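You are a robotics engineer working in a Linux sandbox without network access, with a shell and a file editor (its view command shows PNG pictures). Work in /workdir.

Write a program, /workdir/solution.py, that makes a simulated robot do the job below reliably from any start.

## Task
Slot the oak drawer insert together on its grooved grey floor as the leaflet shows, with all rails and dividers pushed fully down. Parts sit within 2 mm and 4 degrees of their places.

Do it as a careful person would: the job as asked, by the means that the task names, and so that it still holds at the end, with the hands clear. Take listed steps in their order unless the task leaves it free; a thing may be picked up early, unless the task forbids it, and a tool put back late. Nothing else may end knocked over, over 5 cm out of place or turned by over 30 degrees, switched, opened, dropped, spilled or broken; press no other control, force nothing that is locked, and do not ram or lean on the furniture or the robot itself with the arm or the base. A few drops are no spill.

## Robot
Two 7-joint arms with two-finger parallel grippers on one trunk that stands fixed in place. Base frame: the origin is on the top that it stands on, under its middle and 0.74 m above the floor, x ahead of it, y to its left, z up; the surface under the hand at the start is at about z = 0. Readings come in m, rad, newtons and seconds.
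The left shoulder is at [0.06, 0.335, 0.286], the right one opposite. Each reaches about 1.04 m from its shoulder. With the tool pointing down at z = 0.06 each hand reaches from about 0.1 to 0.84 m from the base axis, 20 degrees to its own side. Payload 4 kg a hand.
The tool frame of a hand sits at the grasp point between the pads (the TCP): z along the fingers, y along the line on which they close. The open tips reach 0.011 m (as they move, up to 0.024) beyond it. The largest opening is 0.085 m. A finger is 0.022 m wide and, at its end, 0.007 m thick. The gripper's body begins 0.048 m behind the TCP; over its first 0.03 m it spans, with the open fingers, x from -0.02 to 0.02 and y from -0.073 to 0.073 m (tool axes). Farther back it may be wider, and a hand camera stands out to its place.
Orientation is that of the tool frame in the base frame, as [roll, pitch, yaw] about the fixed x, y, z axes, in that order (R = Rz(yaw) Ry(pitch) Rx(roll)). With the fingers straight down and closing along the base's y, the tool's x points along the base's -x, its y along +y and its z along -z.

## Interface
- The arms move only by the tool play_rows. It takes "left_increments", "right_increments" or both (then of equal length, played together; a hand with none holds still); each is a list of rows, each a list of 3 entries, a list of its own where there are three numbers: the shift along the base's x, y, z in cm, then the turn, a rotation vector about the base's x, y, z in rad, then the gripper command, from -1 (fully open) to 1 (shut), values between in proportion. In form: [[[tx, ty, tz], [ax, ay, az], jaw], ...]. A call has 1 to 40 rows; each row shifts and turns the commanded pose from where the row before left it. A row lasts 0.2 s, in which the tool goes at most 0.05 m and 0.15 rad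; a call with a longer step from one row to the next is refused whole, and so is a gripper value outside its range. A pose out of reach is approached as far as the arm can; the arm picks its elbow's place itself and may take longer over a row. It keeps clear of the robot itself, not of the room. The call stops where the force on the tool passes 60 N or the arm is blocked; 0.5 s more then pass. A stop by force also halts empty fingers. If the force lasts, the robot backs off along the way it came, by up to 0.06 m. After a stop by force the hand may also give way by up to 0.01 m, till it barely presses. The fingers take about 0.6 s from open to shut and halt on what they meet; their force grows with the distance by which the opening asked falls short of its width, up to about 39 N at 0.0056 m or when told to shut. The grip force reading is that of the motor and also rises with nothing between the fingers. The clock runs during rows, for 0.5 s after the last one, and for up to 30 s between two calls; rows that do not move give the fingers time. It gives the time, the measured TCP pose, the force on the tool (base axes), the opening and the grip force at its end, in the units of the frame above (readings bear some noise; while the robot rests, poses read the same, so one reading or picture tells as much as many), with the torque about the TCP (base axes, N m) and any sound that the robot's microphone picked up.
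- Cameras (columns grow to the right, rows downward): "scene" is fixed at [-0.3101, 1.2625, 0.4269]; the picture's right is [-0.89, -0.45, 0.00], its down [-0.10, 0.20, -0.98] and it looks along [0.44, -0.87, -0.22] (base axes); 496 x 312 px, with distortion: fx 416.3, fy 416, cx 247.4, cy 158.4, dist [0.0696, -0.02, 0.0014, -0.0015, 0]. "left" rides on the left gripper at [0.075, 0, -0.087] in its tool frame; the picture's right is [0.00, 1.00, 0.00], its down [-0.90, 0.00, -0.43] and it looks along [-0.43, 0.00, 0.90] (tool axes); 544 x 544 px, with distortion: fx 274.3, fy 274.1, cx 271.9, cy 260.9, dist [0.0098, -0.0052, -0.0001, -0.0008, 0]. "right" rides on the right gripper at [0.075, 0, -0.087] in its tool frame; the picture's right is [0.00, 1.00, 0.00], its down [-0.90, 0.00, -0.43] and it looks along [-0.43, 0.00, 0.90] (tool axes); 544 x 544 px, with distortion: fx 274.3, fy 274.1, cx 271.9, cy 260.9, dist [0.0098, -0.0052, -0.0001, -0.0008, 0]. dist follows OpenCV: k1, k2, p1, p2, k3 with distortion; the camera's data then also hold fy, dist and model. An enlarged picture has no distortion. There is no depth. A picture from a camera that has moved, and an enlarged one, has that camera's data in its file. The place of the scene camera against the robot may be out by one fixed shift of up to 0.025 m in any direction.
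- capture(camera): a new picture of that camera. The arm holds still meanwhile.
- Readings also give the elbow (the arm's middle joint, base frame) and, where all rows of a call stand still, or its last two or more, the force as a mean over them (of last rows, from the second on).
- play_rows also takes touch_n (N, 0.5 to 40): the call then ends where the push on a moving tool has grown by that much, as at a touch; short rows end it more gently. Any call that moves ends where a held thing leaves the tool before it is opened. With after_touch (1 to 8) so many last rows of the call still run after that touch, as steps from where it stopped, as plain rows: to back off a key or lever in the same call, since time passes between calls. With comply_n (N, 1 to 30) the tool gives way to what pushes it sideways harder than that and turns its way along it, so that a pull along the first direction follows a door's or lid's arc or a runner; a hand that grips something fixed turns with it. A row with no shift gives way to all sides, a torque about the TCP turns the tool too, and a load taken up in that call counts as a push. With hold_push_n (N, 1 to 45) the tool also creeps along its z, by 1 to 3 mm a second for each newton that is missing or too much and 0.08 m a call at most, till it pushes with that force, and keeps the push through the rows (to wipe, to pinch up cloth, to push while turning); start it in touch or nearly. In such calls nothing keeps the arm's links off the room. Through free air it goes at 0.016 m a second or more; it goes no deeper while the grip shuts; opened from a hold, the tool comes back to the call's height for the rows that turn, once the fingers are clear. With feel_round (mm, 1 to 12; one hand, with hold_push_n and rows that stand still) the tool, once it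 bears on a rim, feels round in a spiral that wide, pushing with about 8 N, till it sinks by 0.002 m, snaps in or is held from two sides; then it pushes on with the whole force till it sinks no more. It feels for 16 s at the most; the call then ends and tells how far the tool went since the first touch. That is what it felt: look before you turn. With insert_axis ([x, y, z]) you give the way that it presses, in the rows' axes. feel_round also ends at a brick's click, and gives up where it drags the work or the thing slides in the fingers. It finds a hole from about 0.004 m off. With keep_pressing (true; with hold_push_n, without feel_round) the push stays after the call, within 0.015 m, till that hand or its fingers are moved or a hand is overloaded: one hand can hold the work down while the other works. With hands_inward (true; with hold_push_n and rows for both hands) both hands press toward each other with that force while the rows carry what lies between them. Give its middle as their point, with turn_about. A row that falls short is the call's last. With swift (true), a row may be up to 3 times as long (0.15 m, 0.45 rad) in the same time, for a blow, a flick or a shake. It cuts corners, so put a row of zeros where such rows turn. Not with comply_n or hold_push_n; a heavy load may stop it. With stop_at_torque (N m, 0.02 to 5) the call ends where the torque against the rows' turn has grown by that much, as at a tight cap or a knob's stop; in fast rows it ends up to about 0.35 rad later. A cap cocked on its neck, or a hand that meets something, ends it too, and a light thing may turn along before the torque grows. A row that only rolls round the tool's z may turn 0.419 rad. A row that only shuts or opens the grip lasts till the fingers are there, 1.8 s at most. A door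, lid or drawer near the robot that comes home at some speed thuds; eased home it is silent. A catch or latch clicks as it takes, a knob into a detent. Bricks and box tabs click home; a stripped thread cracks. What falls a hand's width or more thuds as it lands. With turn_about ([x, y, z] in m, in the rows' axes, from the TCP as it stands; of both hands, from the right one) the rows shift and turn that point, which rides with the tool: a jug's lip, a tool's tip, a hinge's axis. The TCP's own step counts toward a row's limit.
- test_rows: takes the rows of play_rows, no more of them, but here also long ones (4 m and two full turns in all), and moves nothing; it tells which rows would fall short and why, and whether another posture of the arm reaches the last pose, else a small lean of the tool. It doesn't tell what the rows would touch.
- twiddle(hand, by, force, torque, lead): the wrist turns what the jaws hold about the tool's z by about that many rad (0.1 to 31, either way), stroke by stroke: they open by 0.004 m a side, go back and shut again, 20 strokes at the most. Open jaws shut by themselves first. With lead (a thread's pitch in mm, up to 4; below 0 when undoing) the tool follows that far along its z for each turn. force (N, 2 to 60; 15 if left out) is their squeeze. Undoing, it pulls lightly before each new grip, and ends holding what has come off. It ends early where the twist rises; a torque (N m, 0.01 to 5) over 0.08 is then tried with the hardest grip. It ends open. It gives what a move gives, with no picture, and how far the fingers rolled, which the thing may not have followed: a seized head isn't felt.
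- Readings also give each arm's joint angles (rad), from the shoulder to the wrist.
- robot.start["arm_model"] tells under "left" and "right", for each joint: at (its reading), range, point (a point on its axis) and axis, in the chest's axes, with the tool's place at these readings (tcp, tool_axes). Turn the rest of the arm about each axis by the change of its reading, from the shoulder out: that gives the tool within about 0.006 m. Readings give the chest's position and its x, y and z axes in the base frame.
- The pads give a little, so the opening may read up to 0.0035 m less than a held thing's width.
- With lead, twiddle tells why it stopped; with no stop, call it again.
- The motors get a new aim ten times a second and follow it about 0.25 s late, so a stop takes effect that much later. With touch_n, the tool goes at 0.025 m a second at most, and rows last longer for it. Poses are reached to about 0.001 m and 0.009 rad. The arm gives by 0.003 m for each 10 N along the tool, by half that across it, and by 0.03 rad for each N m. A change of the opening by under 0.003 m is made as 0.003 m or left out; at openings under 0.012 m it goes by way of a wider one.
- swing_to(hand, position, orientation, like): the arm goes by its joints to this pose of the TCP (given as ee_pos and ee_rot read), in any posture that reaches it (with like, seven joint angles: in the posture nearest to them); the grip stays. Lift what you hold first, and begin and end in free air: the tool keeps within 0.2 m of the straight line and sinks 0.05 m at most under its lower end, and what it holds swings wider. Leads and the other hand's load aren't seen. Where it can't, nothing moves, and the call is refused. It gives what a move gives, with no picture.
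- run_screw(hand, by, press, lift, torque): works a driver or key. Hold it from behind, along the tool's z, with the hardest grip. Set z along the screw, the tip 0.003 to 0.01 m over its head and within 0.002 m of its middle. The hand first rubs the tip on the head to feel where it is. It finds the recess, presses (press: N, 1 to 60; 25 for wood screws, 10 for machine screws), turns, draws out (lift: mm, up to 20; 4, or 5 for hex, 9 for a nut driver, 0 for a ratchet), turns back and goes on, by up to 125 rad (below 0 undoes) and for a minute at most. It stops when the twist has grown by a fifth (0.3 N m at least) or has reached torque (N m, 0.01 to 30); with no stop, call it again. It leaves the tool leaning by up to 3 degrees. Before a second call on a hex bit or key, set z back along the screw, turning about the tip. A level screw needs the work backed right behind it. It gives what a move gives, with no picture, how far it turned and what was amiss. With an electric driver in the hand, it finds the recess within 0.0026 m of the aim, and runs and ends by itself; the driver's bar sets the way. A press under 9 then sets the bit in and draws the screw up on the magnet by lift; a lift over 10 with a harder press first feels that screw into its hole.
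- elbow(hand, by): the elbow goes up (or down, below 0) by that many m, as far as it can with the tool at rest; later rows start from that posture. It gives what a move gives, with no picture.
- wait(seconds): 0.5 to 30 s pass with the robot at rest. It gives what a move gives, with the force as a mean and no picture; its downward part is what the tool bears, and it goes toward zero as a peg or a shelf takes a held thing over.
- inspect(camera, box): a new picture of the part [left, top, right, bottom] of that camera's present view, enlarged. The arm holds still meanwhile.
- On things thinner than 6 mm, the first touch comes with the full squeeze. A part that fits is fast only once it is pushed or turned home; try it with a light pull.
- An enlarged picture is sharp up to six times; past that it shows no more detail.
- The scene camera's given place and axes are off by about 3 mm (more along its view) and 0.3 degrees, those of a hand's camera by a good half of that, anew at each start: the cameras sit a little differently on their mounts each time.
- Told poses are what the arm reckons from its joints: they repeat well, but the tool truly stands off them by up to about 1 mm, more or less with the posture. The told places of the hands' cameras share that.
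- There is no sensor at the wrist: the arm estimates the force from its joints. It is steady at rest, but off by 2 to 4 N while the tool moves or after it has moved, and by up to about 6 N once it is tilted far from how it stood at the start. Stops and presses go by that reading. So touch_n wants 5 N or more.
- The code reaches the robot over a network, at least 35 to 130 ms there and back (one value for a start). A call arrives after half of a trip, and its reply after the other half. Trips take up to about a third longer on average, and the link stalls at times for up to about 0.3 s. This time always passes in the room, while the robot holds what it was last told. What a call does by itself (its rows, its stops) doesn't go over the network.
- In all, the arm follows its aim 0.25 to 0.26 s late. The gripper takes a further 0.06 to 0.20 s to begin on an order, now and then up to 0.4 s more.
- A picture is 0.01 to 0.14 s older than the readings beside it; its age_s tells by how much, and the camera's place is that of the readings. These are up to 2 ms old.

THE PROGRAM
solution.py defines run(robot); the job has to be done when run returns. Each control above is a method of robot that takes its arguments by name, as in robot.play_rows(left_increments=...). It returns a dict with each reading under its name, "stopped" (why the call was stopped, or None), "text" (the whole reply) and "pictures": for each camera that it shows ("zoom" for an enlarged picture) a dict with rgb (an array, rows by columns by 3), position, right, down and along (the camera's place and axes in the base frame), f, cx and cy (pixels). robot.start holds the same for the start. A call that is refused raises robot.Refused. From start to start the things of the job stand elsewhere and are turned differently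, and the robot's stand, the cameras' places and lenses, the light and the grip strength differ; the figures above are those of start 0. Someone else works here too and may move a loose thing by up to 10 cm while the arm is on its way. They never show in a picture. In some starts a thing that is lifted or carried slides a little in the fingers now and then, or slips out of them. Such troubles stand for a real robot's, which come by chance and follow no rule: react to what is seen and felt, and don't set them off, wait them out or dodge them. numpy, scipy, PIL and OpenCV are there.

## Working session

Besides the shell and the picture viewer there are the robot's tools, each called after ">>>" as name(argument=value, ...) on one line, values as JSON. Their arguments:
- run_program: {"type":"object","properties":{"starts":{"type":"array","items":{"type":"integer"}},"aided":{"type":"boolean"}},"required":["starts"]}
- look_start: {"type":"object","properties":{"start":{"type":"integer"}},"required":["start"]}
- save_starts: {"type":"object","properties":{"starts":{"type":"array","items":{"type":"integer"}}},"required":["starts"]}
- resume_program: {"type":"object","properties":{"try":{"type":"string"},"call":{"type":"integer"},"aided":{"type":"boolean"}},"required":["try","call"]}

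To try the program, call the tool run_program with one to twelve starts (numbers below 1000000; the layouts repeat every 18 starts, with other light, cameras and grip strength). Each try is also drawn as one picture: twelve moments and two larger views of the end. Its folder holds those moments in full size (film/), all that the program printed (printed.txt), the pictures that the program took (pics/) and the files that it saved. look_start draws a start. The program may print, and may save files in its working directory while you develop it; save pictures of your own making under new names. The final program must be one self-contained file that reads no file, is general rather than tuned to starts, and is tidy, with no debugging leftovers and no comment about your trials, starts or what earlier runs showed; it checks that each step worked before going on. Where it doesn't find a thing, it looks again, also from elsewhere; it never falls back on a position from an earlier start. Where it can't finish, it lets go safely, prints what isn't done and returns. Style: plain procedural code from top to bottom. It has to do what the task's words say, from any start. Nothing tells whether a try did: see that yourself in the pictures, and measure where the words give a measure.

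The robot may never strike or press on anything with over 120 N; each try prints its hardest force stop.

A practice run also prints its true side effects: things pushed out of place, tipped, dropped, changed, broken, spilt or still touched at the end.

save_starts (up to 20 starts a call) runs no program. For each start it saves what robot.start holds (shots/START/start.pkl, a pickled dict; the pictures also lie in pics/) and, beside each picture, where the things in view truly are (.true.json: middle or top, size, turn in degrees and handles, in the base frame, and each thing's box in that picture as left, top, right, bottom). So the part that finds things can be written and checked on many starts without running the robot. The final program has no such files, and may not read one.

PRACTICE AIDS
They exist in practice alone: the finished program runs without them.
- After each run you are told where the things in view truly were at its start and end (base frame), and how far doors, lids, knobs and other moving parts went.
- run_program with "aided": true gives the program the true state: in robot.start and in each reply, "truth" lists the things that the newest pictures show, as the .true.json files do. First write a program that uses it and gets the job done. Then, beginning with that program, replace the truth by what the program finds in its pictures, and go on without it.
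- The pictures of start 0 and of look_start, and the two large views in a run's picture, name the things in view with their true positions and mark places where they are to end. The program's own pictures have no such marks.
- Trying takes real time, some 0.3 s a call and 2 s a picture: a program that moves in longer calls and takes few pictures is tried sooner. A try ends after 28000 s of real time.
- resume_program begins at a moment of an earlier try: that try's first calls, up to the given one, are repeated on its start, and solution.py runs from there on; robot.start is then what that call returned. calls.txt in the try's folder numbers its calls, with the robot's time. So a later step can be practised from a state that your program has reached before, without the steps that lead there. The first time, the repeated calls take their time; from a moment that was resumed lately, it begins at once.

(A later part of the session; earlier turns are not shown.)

```bash
cd /workdir; cat src/50_find.py src/65_survey.py
```

```text
# ---------------------------------------------------------------- finding things

def segments(view):
    """Straight edges of a picture as pairs of pixels."""
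    if "segments" not in view:
        image = np.log(view["image"] + 25)
        red = cv2.GaussianBlur(image[..., 0] - image[..., 1], (0, 0), 0.8)
        found = [np.zeros((0, 2, 2))]
        for layer in ((image.mean(2) - 3.3) * 110, (red - np.median(red)) * 500 + 110):
            lines = cv2.createLineSegmentDetector(0, 0.8, 0.6, 1.0).detect(
                np.uint8(np.clip(layer, 0, 255)))[0]
            found += [] if lines is None else [lines.reshape(-1, 2, 2)]
        ends = np.concatenate(found)
        view["segments"] = ends[np.linalg.norm(ends[:, 1] - ends[:, 0], axis=1) > 22]
    return view["segments"]


def line_frame(ends):
    along = unit(ends[1] - ends[0])
    across = unit(np.cross(Z, along))
    return pose(ends.mean(0), np.array([along, across, np.cross(along, across)]).T)


def support(views, edges, frames):
    """For many poses of a shape, the length of edge that the pictures bear out, less the rest."""
    total = np.zeros(len(frames))
    point, along = np.float32(edges["point"]), np.float32(edges["along"])
    heights = (edges["faces"] * edges["point"][:, None]).sum(2)
    for view in views:
        relative = np.float32(inverse(view["frame"]) @ frames)
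        turn, shift = relative[:, :3, :3].transpose(0, 2, 1), relative[:, None, :3, 3]
        eye = -(shift @ relative[:, :3, :3])[:, 0]
        facing = [eye @ edges["faces"][:, k].T > heights[:, k] for k in (0, 1)]
        seen = np.where(edges["convex"], facing[0] | facing[1], facing[0] & facing[1])
        evidence, weight = edge_evidence(view, point @ turn + shift, along @ turn)
        total += ((evidence - 0.35) * weight * seen) @ edges["length"]
    return total


def slid(frames, play, step=0.002):
    """The poses shifted along their line's direction by up to the play."""
    slides = np.arange(-round(play / step), round(play / step) + 1) * step
    shifts = np.tile(np.eye(4), (len(slides), 1, 1, 1))
    shifts[:, 0, 0, 3] = slides
    return (shifts @ frames).reshape(-1, 4, 4)


def facing_views(views, points):
    return [view for view in views
            if in_picture(view, pixels(view, carry(inverse(view["frame"]), points))).any()]


def find_fixture(views, kind, known):
    """The best pose for the floor, a rack or the leaflet, tried along the longest level edges."""
    shape = SHAPES[kind]
    if kind == "leaflet":
        level = 0.003
        sides = [pose(turn=[0, 0, k * np.pi]) @ pose(turn=[-LEAFLET_LEAN, 0, 0]) for k in (0, 1)]
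    else:
        level = 2 * shape["half"][2] if kind == "floor" else 0.009
        top = shape["boxes"][:, 1, 2].min() if "rack" in kind else shape["half"][2]
        sides = [pose(turn=[0, 0, flip * np.pi]) @ pose([0, shape["half"][1 - k % 2], -top],
                                                        [0, 0, k * np.pi / 2])
                 for k in range(4) for flip in (0, 1)]
    lines = np.concatenate([on_level(view, segments(view), level) for view in views])
    lines = lines[(lines[..., 0] > 0).all(1) & (np.abs(lines[..., :2]) < 0.8).all((1, 2))]
    if kind == "leaflet":
        lines = lines[np.abs(unit(lines[:, 1] - lines[:, 0])[:, 1]) > 0.8]
    for thing in known:
        lines = lines[gap_to(thing, lines).max(1) > 0.006]
    lengths = np.linalg.norm(lines[:, 1] - lines[:, 0], axis=1)
    ranked = []
    for ends, length in zip(lines[lengths > 0.07], lengths[lengths > 0.07]):
        piece = {"point": np.outer(np.linspace(-0.45, 0.45, 10) * length, X),
                 "along": np.tile(X, (10, 1)), "faces": np.tile(Z, (10, 2, 1)),
                 "convex": np.ones(10, bool), "length": np.full(10, length / 10)}
        ranked.append((support(views, piece, line_frame(ends)[None])[0], length, line_frame(ends)))
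    tried, best = [], (0.0, None)
    for _, length, frame in sorted(ranked, key=lambda entry: -entry[0]):
        back = inverse(frame)
        if any(abs(carry(back, t[:3, 3])[1]) < 0.005 and abs(t[:3, 0] @ frame[:3, 1]) < 0.04
               for t in tried):
            continue
        tried.append(frame)
        frames = frame @ slid(np.array(sides), max(shape["half"][0] - length / 2, 0) + 0.006, 0.004)
        if kind == "leaflet":
            frames = frames[frames[:, 0, 1] > 0]
        scores = support(facing_views(views, frame[None, :3, 3]), shape["coarse"], frames)
        thing = thing_of(kind, frames[scores.argmax()])
        fit(views, [thing], known, (4, 2, 1))
        share, length = match(views, thing, known)
        if (share - 0.4) * length > best[0] and not any(overlap(thing, other) for other in known):
            best = ((share - 0.4) * length, thing)
        if len(tried) == 12:
            break
    return best[1]


def space_lines(views):
    """Straight edges in space: those of each picture, at the heights that suit the others."""
    heights = np.arange(0.004, 0.11, 0.002)
    shares = np.linspace(0.05, 0.95, 10)
    first, last = (grid.ravel() for grid in np.meshgrid(*[np.arange(len(heights))] * 2))
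    levels = np.rint(np.outer(first, 1 - shares) + np.outer(last, shares)).astype(int)
    found = []
    for view in views:
        ends = segments(view)
        spots = ends[:, :1] + shares[:, None] * (ends[:, 1:] - ends[:, :1])
        points = on_level(view, spots[:, :, None], heights)
        along = unit(points[:, -1:] - points[:, :1])
        votes, voters = np.zeros(points.shape[:3]), np.full(points.shape[:3], 1.0)
        for other in views:
            if other is not view:
                evidence, weight = edge_evidence(other, carry(inverse(other["frame"]), points),
                                                 along @ other["frame"][:3, :3])
                votes, voters = votes + evidence * weight, voters + weight
        length = np.linalg.norm(points[:, -1, 20] - points[:, 0, 20], axis=1) / 0.9
        slope = np.abs(heights[first] - heights[last]) / length[:, None]
        scores = (votes / voters)[:, np.arange(10), levels].mean(2)
        scores -= 0.1 * slope + 0.03 * (slope > 0) + (slope > 0.8)
        for k in np.flatnonzero((length > 0.025) & (length < 0.31)):
            for _ in range(2):
                pick = scores[k].argmax()
                if scores[k, pick] > 0.33:
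                    found.append((scores[k, pick] * length[k] ** 0.3,
                                  on_level(view, ends[k], heights[[first[pick], last[pick]]])))
                scores[k, np.abs(first + last - first[pick] - last[pick]) < 8] = 0
    return [ends for _, ends in sorted(found, key=lambda entry: -entry[0])]


def cross_sections(views, frame, length, height):
    """The likeliest ways for a strip to lie with one of its upper edges on a line."""
    rolls = np.arange(0, 2 * np.pi, np.pi / 30)
    frames = np.array([pose(turn=[roll, 0, 0]) @ pose([0, side * 0.006, -height / 2])
                       for side in (1, -1) for roll in rolls])
    corners = np.array([[0, y, z] for y in (-1, 1) for z in (-1, 1)])
    points = (np.outer(np.linspace(-0.4, 0.4, 6) * length, X)[:, None]
              + corners * [0, 0.006, height / 2]).reshape(-1, 3)
    edges = {"point": points, "along": np.tile(X, (24, 1)), "convex": np.ones(24, bool),
             "faces": np.tile(corners[:, None] * np.array([Y, Z]), (6, 1, 1)), "length": np.ones(24)}
    lowest = ((frame @ frames)[:, 2, :3] @ points.T).min(1) + (frame @ frames)[:, 2, 3]
    frames = frames[(frames[:, 2, 3] < 0) & (lowest > -0.006 - 0.5 * length * abs(frame[2, 0]))]
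    if not len(frames):
        return []
    scores = support(views, edges, frame @ frames) + 0.5 * (np.abs(frames[:, 2, 1:3]).max(1) > 0.999)
    best = frames[scores.argmax()]
    far = np.linalg.norm(frames[:, :3, 3] - best[:3, 3], axis=1) > 0.008
    return [best] + ([frames[far][scores[far].argmax()]] if far.any() else [])


FLIPS = {"cross rail": (0, 1), "long rail": (0, 1, 2, 3), "divider": (0, 1)}
HALF_TURNS = np.array([np.diag(d + [1.0]) for d in ([1, 1, 1], [1, -1, -1], [-1, -1, 1], [-1, 1, -1])])


def best_of(views, thing, others, frames, reaches=(2, 1.5, 1)):
    """Fits the thing from each of the poses and keeps the best fit, the first one in doubt."""
    options = [dict(thing, frame=frame) for frame in frames]
    scores = []
    for option in options:
        fit(views, [option], others, reaches)
        share, length = match(views, option, others)
        scores.append((share - 0.5) * length * (1 if scores else 1.02))
    thing["frame"] = options[int(np.argmax(scores))]["frame"]


def polish(views, thing, others):
    """Settles which way round a part lies, and how it leans where its lower edges are dim."""
    best_of(views, thing, others, [thing["frame"] @ HALF_TURNS[k] for k in FLIPS[thing["kind"]]])
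    frame = thing["frame"]
    lean = np.arctan2(frame[2, 1], frame[2, 2])
    ridge = pose(Z * thing["shape"]["half"][2] * np.cos(lean))
    rolls = [np.round(lean / (np.pi / 2)) * np.pi / 2 - lean, 0, -0.07, 0.07]
    best_of(views, thing, others, [frame @ ridge @ pose(turn=roll * X) @ inverse(ridge) for roll in rolls])


def find_parts(views, wanted, known, near=None):
    """Looks for the wanted number of each kind of part among the edges nothing else explains."""
    found, tried = [], []
    for ends in space_lines(views):
        middle = ends.mean(0)
        if middle[0] < 0 or (near is not None and np.linalg.norm(middle[:2] - near[:2]) > 0.3):
            continue
        sure = [thing for thing in found if thing["share"] > 0.7]
        if all(sum(t["kind"] == kind for t in sure) >= count for kind, count in wanted.items()):
            break
        if any(gap_to(thing, ends).max() < 0.004 for thing in known + sure):
            continue
        if any(np.linalg.norm(t - e, axis=1).max() < 0.004 for t in tried for e in (ends, ends[::-1])):
            continue
        tried.append(ends)
        frame, length = line_frame(ends), np.linalg.norm(ends[1] - ends[0])
        watching = facing_views(views, ends)
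        guesses = []
        for kind in wanted:
            half = SHAPES[kind]["half"]
            sections = cross_sections(watching, frame, length, 2 * half[2])
            if length < 2 * half[0] + 0.012 and sections:
                frames = np.array([s @ HALF_TURNS[k] for s in sections for k in FLIPS[kind]])
                frames = frame @ slid(frames, max(half[0] - length / 2, 0) + 0.004, 0.003)
                scores = support(watching, SHAPES[kind]["coarse"], frames)
                guesses.append((scores.max(), thing_of(kind, frames[scores.argmax()])))
        for score, thing in guesses:
            if score > 0.012 * len(watching):
                fit(watching, [thing], known + sure, (3, 2, 1.5, 1))
                thing["share"], shown = match(views, thing, known + sure)
                thing["worth"] = (thing["share"] - 0.5) * shown
                enough = shown > 0.3 * thing["shape"]["fine"]["length"].sum()
                if thing["share"] > 0.55 and enough and outline(thing)[:, 2].min() > -0.004:
                    found = sorted(found + [thing], key=lambda t: -t["worth"])
                    found = [t for k, t in enumerate(found)
                             if not any(overlap(t, other) for other in known + found[:k])]
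        if len(tried) > 300:
            break
    chosen = [thing for kind, count in wanted.items()
              for thing in [t for t in found if t["kind"] == kind][:count]]
    for thing in chosen:
        polish(views, thing, known + [other for other in chosen if other is not thing])
    note('tried',len(tried),[(t['kind'][0],round(float(t['share']),2),round(float(t['worth']),2)) for t in found])  # DEV
    return chosen


# ---------------------------------------------------------------- the survey of the table

SURVEY = {
    "right": [((0.46, 0.02), (0.30, 0.04), 0.6), ((0.46, -0.11), (0.38, -0.22), 0.0),
              ((0.22, -0.08), (0.24, -0.16), 1.2), ((0.24, -0.44), (0.27, -0.27), -0.3),
              ((0.49, -0.44), (0.41, -0.29), -1.2), ((0.40, -0.26), (0.42, -0.27), 0.0)],
    "left": [((0.24, 0.14), (0.30, 0.08), -1.2), ((0.50, 0.24), (0.38, 0.38), 0.0),
             ((0.26, 0.30), (0.36, 0.40), -0.5), ((0.26, 0.58), (0.38, 0.45), 0.3),
             ((0.49, 0.54), (0.42, 0.45), 1.2), ((0.40, 0.42), (0.40, 0.42), 0.0)]}
STOCK = {"cross rail": 3, "long rail": 4, "divider": 4}


def survey(cell):
    for hand in HANDS:
        tool = tool_pose(cell, hand)
        move(cell, hand, [raised(tool, 0.37 - tool[2, 3])])
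    travel(cell, "left", PARKS["left"])
    views = []
    for hand, stands in SURVEY.items():
        for eye, target, bearing in stands:
            travel(cell, hand, camera_stand([*eye, 0.46], [*target, 0.02], bearing))
            views.append(look(cell, hand, ABOVE_FINGERS))
        travel(cell, hand, PARKS[hand])
    things = cell["things"]
    for kind in ("floor", "cross rack", "long rack"):
        things.append(find_fixture(views, kind, things))
    fit(views, things, reaches=(8, 8, 6, 6, 4, 4, 3, 2, 1.5, 1), slack=VIEW_GIVE, mounts=cell["mounts"])
    leaflet = find_fixture(views, "leaflet", things)
    upright = leaflet["frame"] @ pose(turn=LEAFLET_LEAN * X)
    cell["fixed"] += [leaflet, thing_of("stand", leaflet["frame"]), thing_of("wall", upright)]
    things += find_parts(views, STOCK, things + cell["fixed"])
    fit(views, things, cell["fixed"], (2, 1.5, 1), VIEW_GIVE, cell["mounts"])
    for thing in things:  # DEV
        note(show(thing), np.round(match(views, thing, things), 2))  # DEV
```

```bash
cd /workdir; cat src/60_move.py dev/exA.py dev/devhead.py dev/devtail.py dev/build.py dev/lib.py
```

```text
# ---------------------------------------------------------------- moving and looking

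OPEN_GAP = 0.085
CAMERA_ON_TOOL = pose([0.075, 0, -0.087],
                      np.array([[0, 1, 0], [-0.9028, 0, -0.43], [-0.43, 0, 0.9028]]).T)
WHOLE_PICTURE = [0, 0, 544, 544]
ABOVE_FINGERS = [92, 0, 452, 360]
PARKS = {"left": pose([0.25, 0.62, 0.35], np.pi * X), "right": pose([0.25, -0.62, 0.35], np.pi * X)}


def reading(cell, hand, name):
    return np.array(cell["now"][f"{hand}_{name}"])


def tool_pose(cell, hand):
    turn = Rotation.from_euler("xyz", reading(cell, hand, "ee_rot"))
    return pose(reading(cell, hand, "ee_pos"), turn.as_matrix())


def hand_now(cell, hand):
    return hand_at(tool_pose(cell, hand), float(reading(cell, hand, "finger_gap")))


def rows_through(start, poses, jaw, stride=0.046, swing=0.14):
    rows = []
    for goal in poses:
        shift, turn = goal[:3, 3] - start[:3, 3], turn_between(start, goal)
        count = int(max(np.linalg.norm(shift) / stride, np.linalg.norm(turn) / swing)) + 1
        rows += [[(100 * shift / count).tolist(), (turn / count).tolist(), jaw]] * count
        start = goal
    return rows


def play(cell, hand, rows, **options):
    """Plays rows on one hand and tells why they stopped early, if they did."""
    for first in range(0, len(rows), 40):
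        reply = cell["robot"].play_rows(**{hand + "_increments": rows[first:first + 40]}, **options)
        cell["now"].update(reply)
        if reply["stopped"]:
            note("   stopped", hand, reply["stopped"][:150])  # DEV
            return reply["stopped"]
    return None


def move(cell, hand, poses, stride=0.046, **options):
    rows = rows_through(tool_pose(cell, hand), poses, cell["jaw"][hand], stride)
    return play(cell, hand, rows, **options)


def set_gap(cell, hand, gap):
    cell["jaw"][hand] = float(np.clip(1 - 2 * gap / OPEN_GAP, -1, 1))
    play(cell, hand, [[[0, 0, 0], [0, 0, 0], cell["jaw"][hand]]] * 3)


def surroundings(cell, hand, but=()):
    things = cell["things"] + cell["fixed"] + [hand_now(cell, OTHER[hand])]
    return [thing for thing in things if all(thing is not other for other in but)]


def room_for(body, things, enough=-1.0):
    """The least distance from a body to the table and the things; gives up below enough."""
    points = outline(body)
    least = points[:, 2].min()
    low, high = points.min(0) - 0.03, points.max(0) + 0.03
    for thing in things:
        if least < enough:
            break
        corners = carry(thing["frame"], np.array(list(itertools.product(*thing["shape"]["bounds"].T))))
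        if (corners.max(0) > low).all() and (corners.min(0) < high).all():
            least = min(least, clearance(body, thing))
    return least


def route(cell, hand, start, goal, held=None):
    """Poses on a way that suits the arm's joints and clears everything, or None."""
    arm = cell["arms"][hand]
    joints = postures(arm, [start, goal])[0]
    if apart(start, tool_pose(cell, hand))[0] < 0.01:
        present = reading(cell, hand, "joint angles")
        joints[0] = present + wrapped(joints[0] - present)
    dense = chain(arm, np.linspace(joints[0], joints[1], 100))[0]
    effort = np.cumsum([0] + [max(a / 0.04, b / 0.125) for a, b in map(apart, dense, dense[1:])])
    shares = np.linspace(0, 1, int(effort[-1]) + 2)[1:-1]
    plain = dense[np.searchsorted(effort, shares * effort[-1])]
    plain[:, 2, 3] = start[2, 3] + shares * (goal[2, 3] - start[2, 3])
    arch = np.minimum(1, 4 * np.minimum(shares, 1 - shares))
    things = surroundings(cell, hand, [held["part"]] if held else [])
    gap = float(reading(cell, hand, "finger_gap"))
    for back, up in ((0, 0), (0, 0.03), (0, 0.08), (0.05, 0.03), (0.05, 0.14), (0.12, 0.1), (0, 0.26)):
        path = plain.copy()
        path[:, :3, 3] += np.outer(arch, [-back, 0, up])
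        bodies = [hand_at(tool, gap) for tool in path]
        bodies += [dict(held["part"], frame=tool @ held["grip"]) for tool in path if held]
        if all(room_for(body, things, 0.012) >= 0.012 for body in bodies):
            return list(path) + [goal]
    return None


def travel(cell, hand, goal, held=None):
    """Takes the hand through free air to a pose; tells whether it got there."""
    path = route(cell, hand, tool_pose(cell, hand), goal, held)
    if path is None:
        note("   no route", hand, goal[:3, 3])  # DEV
        return False
    move(cell, hand, path)
    distance, angle = apart(tool_pose(cell, hand), goal)
    note("   travel", hand, goal[:3, 3], round(distance, 4), round(angle, 3), reading(cell, hand, "joint angles"))  # DEV
    return distance < 0.006 and angle < 0.04


def look(cell, hand, box=WHOLE_PICTURE):
    picture = cell["robot"].inspect(camera=hand, box=box)["pictures"]["zoom"]
    view = make_view(picture, hand, cell["mounts"][hand])
    view["told"] = view["frame"]
    view["blocks"] = [dict(hand_now(cell, hand), shape=without_camera(hand_now(cell, hand)["shape"])),
                      hand_now(cell, OTHER[hand])]
    return view


def without_camera(shape):
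    return dict(shape, boxes=shape["boxes"][:-2])


def camera_stand(eye, target, bearing):
    """The tool pose that shows the target in the part of the picture above the fingers."""
    along = unit(np.array(target, float) - eye)
    right = unit(np.cross(along, [np.cos(bearing), np.sin(bearing), 0]))
    camera = pose(eye, np.array([right, np.cross(along, right), along]).T)
    return camera @ pose(turn=-0.38 * X) @ inverse(CAMERA_ON_TOOL)

def top_grip(kind,x,depth,sign,lean=0.0,width=0.012):
    half=SHAPES[kind]['half']
    return pose([x,0,half[2]-depth],lean*Y)@pose(turn=np.diag([sign,-sign,-1.0]))@pose(-Z*tip_of(width))
def run(robot):
    cell={'robot':robot,'now':dict(robot.start),'arms':{h:read_arm(robot.start,h) for h in HANDS},'mounts':{h:np.eye(4) for h in HANDS},
          'jaw':{h:-1.0 for h in HANDS},'things':[],'fixed':[thing_of('trunk',np.eye(4))]}
    survey(cell)
    floor=cell['things'][0]
    plan=[('cross rail',pose([x/1000,0,0.0265],np.pi/2*Z)) for x in GROOVES]+[('long rail',pose([0,y,0.0285])) for y in (0.03,-0.03,0.09,-0.09)]
    plan+=[('divider',pose([x,y,0.0285],np.pi/2*Z)) for x,y in ((-.07,.06),(-.07,-.06),(-.02,0),(.08,-.06))]
    placed=[]
    for kind,place in plan:
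        best=None
        for part in cell['things']:
            if part['kind']!=kind or any(part is p for p in placed) or part['frame'][2,2]<0.9: continue
            hand='left' if kind=='long rail' else 'right'
            for sign in (1,-1):
                G=top_grip(kind,0,0.02,sign)
                for flip in ((0,) if kind=='long rail' else (0,2)):
                    A=part['frame']@G; B=floor['frame']@place@HALF_TURNS[flip]@G
                    room=postures(cell['arms'][hand],[A,B])[1].min()
                    c=min(room_for(hand_at(A,0.024),surroundings(cell,hand,[part])),room_for(hand_at(B,0.02),surroundings(cell,hand,[part])))
                    score=min(room,0.5)+min(c,0.005)*200
                    if room>0 and (best is None or score>best[0]): best=(score,part,hand,G,place@HALF_TURNS[flip],room,c)
        if best is None: note('none for',kind); continue
        _,part,hand,G,place,room,c=best
        note('=====',show(part),hand,room,c)
        if apart(tool_pose(cell,OTHER[hand]),PARKS[OTHER[hand]])[0]>0.02: travel(cell,OTHER[hand],PARKS[OTHER[hand]])
        cell['jaw'][hand]=1-2*0.026/OPEN_GAP
        if not travel(cell,hand,raised(part['frame']@G,0.07)): return
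        v=look(cell,hand); before=part['frame']
        near=[dict(t,give=np.array([.0005]*3+[.002]*3)) for t in cell['things'] if t is not part]
        mine=dict(part,give=np.array([.001,.001,.0005,.003,.003,.01]))
        fit([v],[mine]+near,cell['fixed'],(6,4,3,2,1.5,1),np.array([.001]*3+[.003]*3))
        seen=v['told']@inverse(v['frame'])@mine['frame']
        note('hover: part moved',diff(mine['frame'],before),'for hand',diff(seen,before),match([v],mine,near))
        move(cell,hand,[raised(seen@G,0.03)])
        move(cell,hand,[seen@G],touch_n=8)
        note('at grasp',diff(tool_pose(cell,hand),seen@G),reading(cell,hand,'contact_force'))
        set_gap(cell,hand,0)
        note('closed',reading(cell,hand,'finger_gap'),reading(cell,hand,'grip_force'),reading(cell,hand,'contact_force'),diff(tool_pose(cell,hand),seen@G))
        held={'part':part,'grip':inverse(G)}
        move(cell,hand,[raised(seen@G,0.075)])
        if not travel(cell,hand,raised(floor['frame']@place@G,0.08),held): return
        for height in ({'cross rail':0.010,'long rail':0.051,'divider':0.051}[kind],)*2:
            v=look(cell,hand); T=tool_pose(cell,hand)
            mine=dict(part,frame=T@held['grip'],give=np.array([.003,.002,.002,.002,.01,.004]))
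            base=[dict(floor,give=np.array([.002,.002,.001,.003,.003,.005]))]+[dict(p,give=np.array([.002,.002,.001,.003,.003,.005])) for p in placed]
            fit([v],[mine]+base,[t for t in cell['things'] if t is not part and t is not floor and all(t is not p for p in placed)],(8,6,4,3,2,1.5,1,1))
            goal=base[0]['frame']@place@inverse(mine['frame'])@T
            note('in hand',diff(mine['frame'],T@inverse(G)),np.round(match([v],mine,base),2),'floor',diff(base[0]['frame'],floor['frame']),np.round(match([v],base[0],base+[mine]),2),'off',diff(mine['frame'],base[0]['frame']@place))
            for b,p in zip(base[1:],placed): note('      placed',b['kind'],diff(b['frame'],base[0]['frame']@p['place']),np.round(match([v],b,base+[mine]),2))
            held['grip']=inverse(T)@mine['frame']
            move(cell,hand,[raised(goal,height)])
            note('above',diff(tool_pose(cell,hand),raised(goal,height)),reading(cell,hand,'contact_force'))
        move(cell,hand,[raised(goal,-0.003)],stride=0.003,touch_n=7)
        note('touch',diff(tool_pose(cell,hand),goal),reading(cell,hand,'contact_force'),reading(cell,hand,'wrist_torque'))
        for k in range(2):
            move(cell,hand,[raised(tool_pose(cell,hand),-0.003)],stride=0.001)
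            note('press',diff(tool_pose(cell,hand),goal),reading(cell,hand,'contact_force'),reading(cell,hand,'wrist_torque'))
        move(cell,hand,[raised(tool_pose(cell,hand),0.004)],stride=0.002)
        note('eased',diff(tool_pose(cell,hand),goal),reading(cell,hand,'contact_force'))
        set_gap(cell,hand,0.022)
        move(cell,hand,[raised(tool_pose(cell,hand),0.07)])
        part['frame']=floor['frame']@place; part['place']=place; placed.append(part)
    travel(cell,hand,camera_stand(floor['frame'][:3,3]+[0.05,-0.1,0.36],floor['frame'][:3,3],0.6)); look(cell,hand,ABOVE_FINGERS)

import pickle, time, traceback
np.set_printoptions(precision=4,suppress=True,linewidth=200)
LOG={'file':None}
def note(*a):
    print(*a,file=LOG['file'],flush=True)
def show(t):
    F=t['frame']; return f"{t['kind']:10s} {(F[:3,3]*1000).round(1)} yaw {np.degrees(np.arctan2(F[1,0],F[0,0])):.2f} tilt {np.degrees(np.arccos(np.clip(F[2,2],-1,1))):.2f}"
def diff(A,B):
    D=inverse(B)@A; return f"{(D[:3,3]*1000).round(2)} mm {(turn_between(np.eye(4),D)*1000).round(1)} mrad"
class Recorder:
    def __init__(s,robot): s.robot=robot; s.start=robot.start; s.Refused=robot.Refused; s.calls=[]; s.n=0
    def __getattr__(s,name):
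        def call(**k):
            s.n+=1
            try: r=getattr(s.robot,name)(**k)
            except s.Refused as e: s.calls.append((name,k,str(e))); note('   REFUSED',name,e); raise
            s.calls.append((name,k,dict(r,pictures={c:{a:b for a,b in p.items() if a!='rgb'} for c,p in r.get('pictures',{}).items()})))
            if name=='inspect': note('   [picture',s.n,k['camera'],']')
            return r
        return call

real_run=run
def run(robot):
    LOG['file']=open('log.txt','w'); rec=Recorder(robot); t=time.process_time()
    try: real_run(rec)
    except Exception: note(traceback.format_exc()); print(traceback.format_exc()[-600:])
    note('cpu',time.process_time()-t)
    pickle.dump({'start':robot.start,'calls':rec.calls},open('calls.pkl','wb'))
import sys,glob
src=sorted(glob.glob('/workdir/src/*.py')); T=[open(f).read() for f in src]
if len(sys.argv)>1 and sys.argv[1]=='final':
    out=''.join(l for l in ''.join(T).splitlines(True) if not l.rstrip().endswith('# DEV'))
else:
    out=T[0]+open('/workdir/dev/devhead.py').read()+''.join(T[1:])+''.join(open(f).read() for f in sys.argv[1:])+open('/workdir/dev/devtail.py').read()
open('/workdir/solution.py','w').write(out); compile(out,'s','exec'); print(len(out.splitlines()),'lines')
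import glob,pickle,os,time
_T=[open(f).read() for f in sorted(glob.glob('/workdir/src/*.py'))]; _src=_T[0]+open('/workdir/dev/devhead.py').read()+''.join(_T[1:])
exec(compile(_src,'/tmp/all.py','exec')); open('/tmp/all.py','w').write(_src)
np.set_printoptions(precision=3,suppress=True,linewidth=170)
NAMES={'grooved insert floor':'floor','cross rail':'cross rail','long rail':'long rail','short dark divider':'divider','long rail board':'long rack','cross rail board':'cross rack'}
def draw(view,things,scale=1,others=None):
    im=np.clip(view['image']*(150/np.percentile(view['image'],90)*1.3),0,255).astype(np.uint8)
    im=np.ascontiguousarray(cv2.resize(im,None,fx=scale,fy=scale,interpolation=cv2.INTER_CUBIC))
    for t in things:
        e=t['shape']['fine']; i=seen_edges(view,t,things if others is None else others)
        if not len(i): continue
        rel=inverse(view['frame'])@t['frame']; h=e['along'][i]*e['length'][i,None]*0.25
        a=(pixels(view,carry(rel,e['point'][i]-h))+.5)*scale-.5; b=(pixels(view,carry(rel,e['point'][i]+h))+.5)*scale-.5
        m=measure_edges(view,t,i,1.2); g=m['clear']*np.exp(-.5*(m['offset']/1.2)**2)
        for p,q,k in zip(a,b,g): cv2.line(im,tuple(np.int32(p*16).tolist()),tuple(np.int32(q*16).tolist()),(0,255,0) if k>.4 else (255,0,60),1,cv2.LINE_AA,4)
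    return im
def sheet(ims,cols,path,size=None):
    ims=[cv2.resize(i,(size,size),interpolation=cv2.INTER_AREA) if size else i for i in ims]
    while len(ims)%cols: ims.append(ims[0]*0)
    cv2.imwrite(path,np.vstack([np.hstack(ims[i:i+cols]) for i in range(0,len(ims),cols)])[...,::-1])
def survey_of(s):
    d=pickle.load(open(sorted(glob.glob(f'/workdir/runs/*_start{s}/survey.pkl'))[-1],'rb'))
    views=[make_view(x['pictures']['zoom'],x['hand'],np.eye(4)) for x in d['shots']]
    T={}
    for x in d['shots']:
        for t in x['truth']: T[(t['name'],tuple(np.round(t['centre'],2)))]=t
    return d,views,list(T.values())

class Done(Exception): pass
class Replay:
    class Refused(Exception): pass
    def __init__(s,folder,upto=10**9):
        d=pickle.load(open(folder+'/calls.pkl','rb')); s.start=d['start']; s.calls=d['calls']; s.n=0; s.folder=folder; s.pics=sorted(glob.glob(folder+'/pics/*_zoom.png')); s.upto=upto
    def __getattr__(s,name):
        def call(**k):
            if s.n>=min(len(s.calls),s.upto): raise Done()
            n,k0,r=s.calls[s.n]; s.n+=1
            if n!=name: raise Done(f'diverged at {s.n}: {n} vs {name}')
            if isinstance(r,str): raise s.Refused(r)
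            for c,p in r.get('pictures',{}).items(): p['rgb']=cv2.imread(s.pics.pop(0))[...,::-1]
            if name=='inspect': note('   [picture',s.n,k['camera'],']')
            return r
        return call
```

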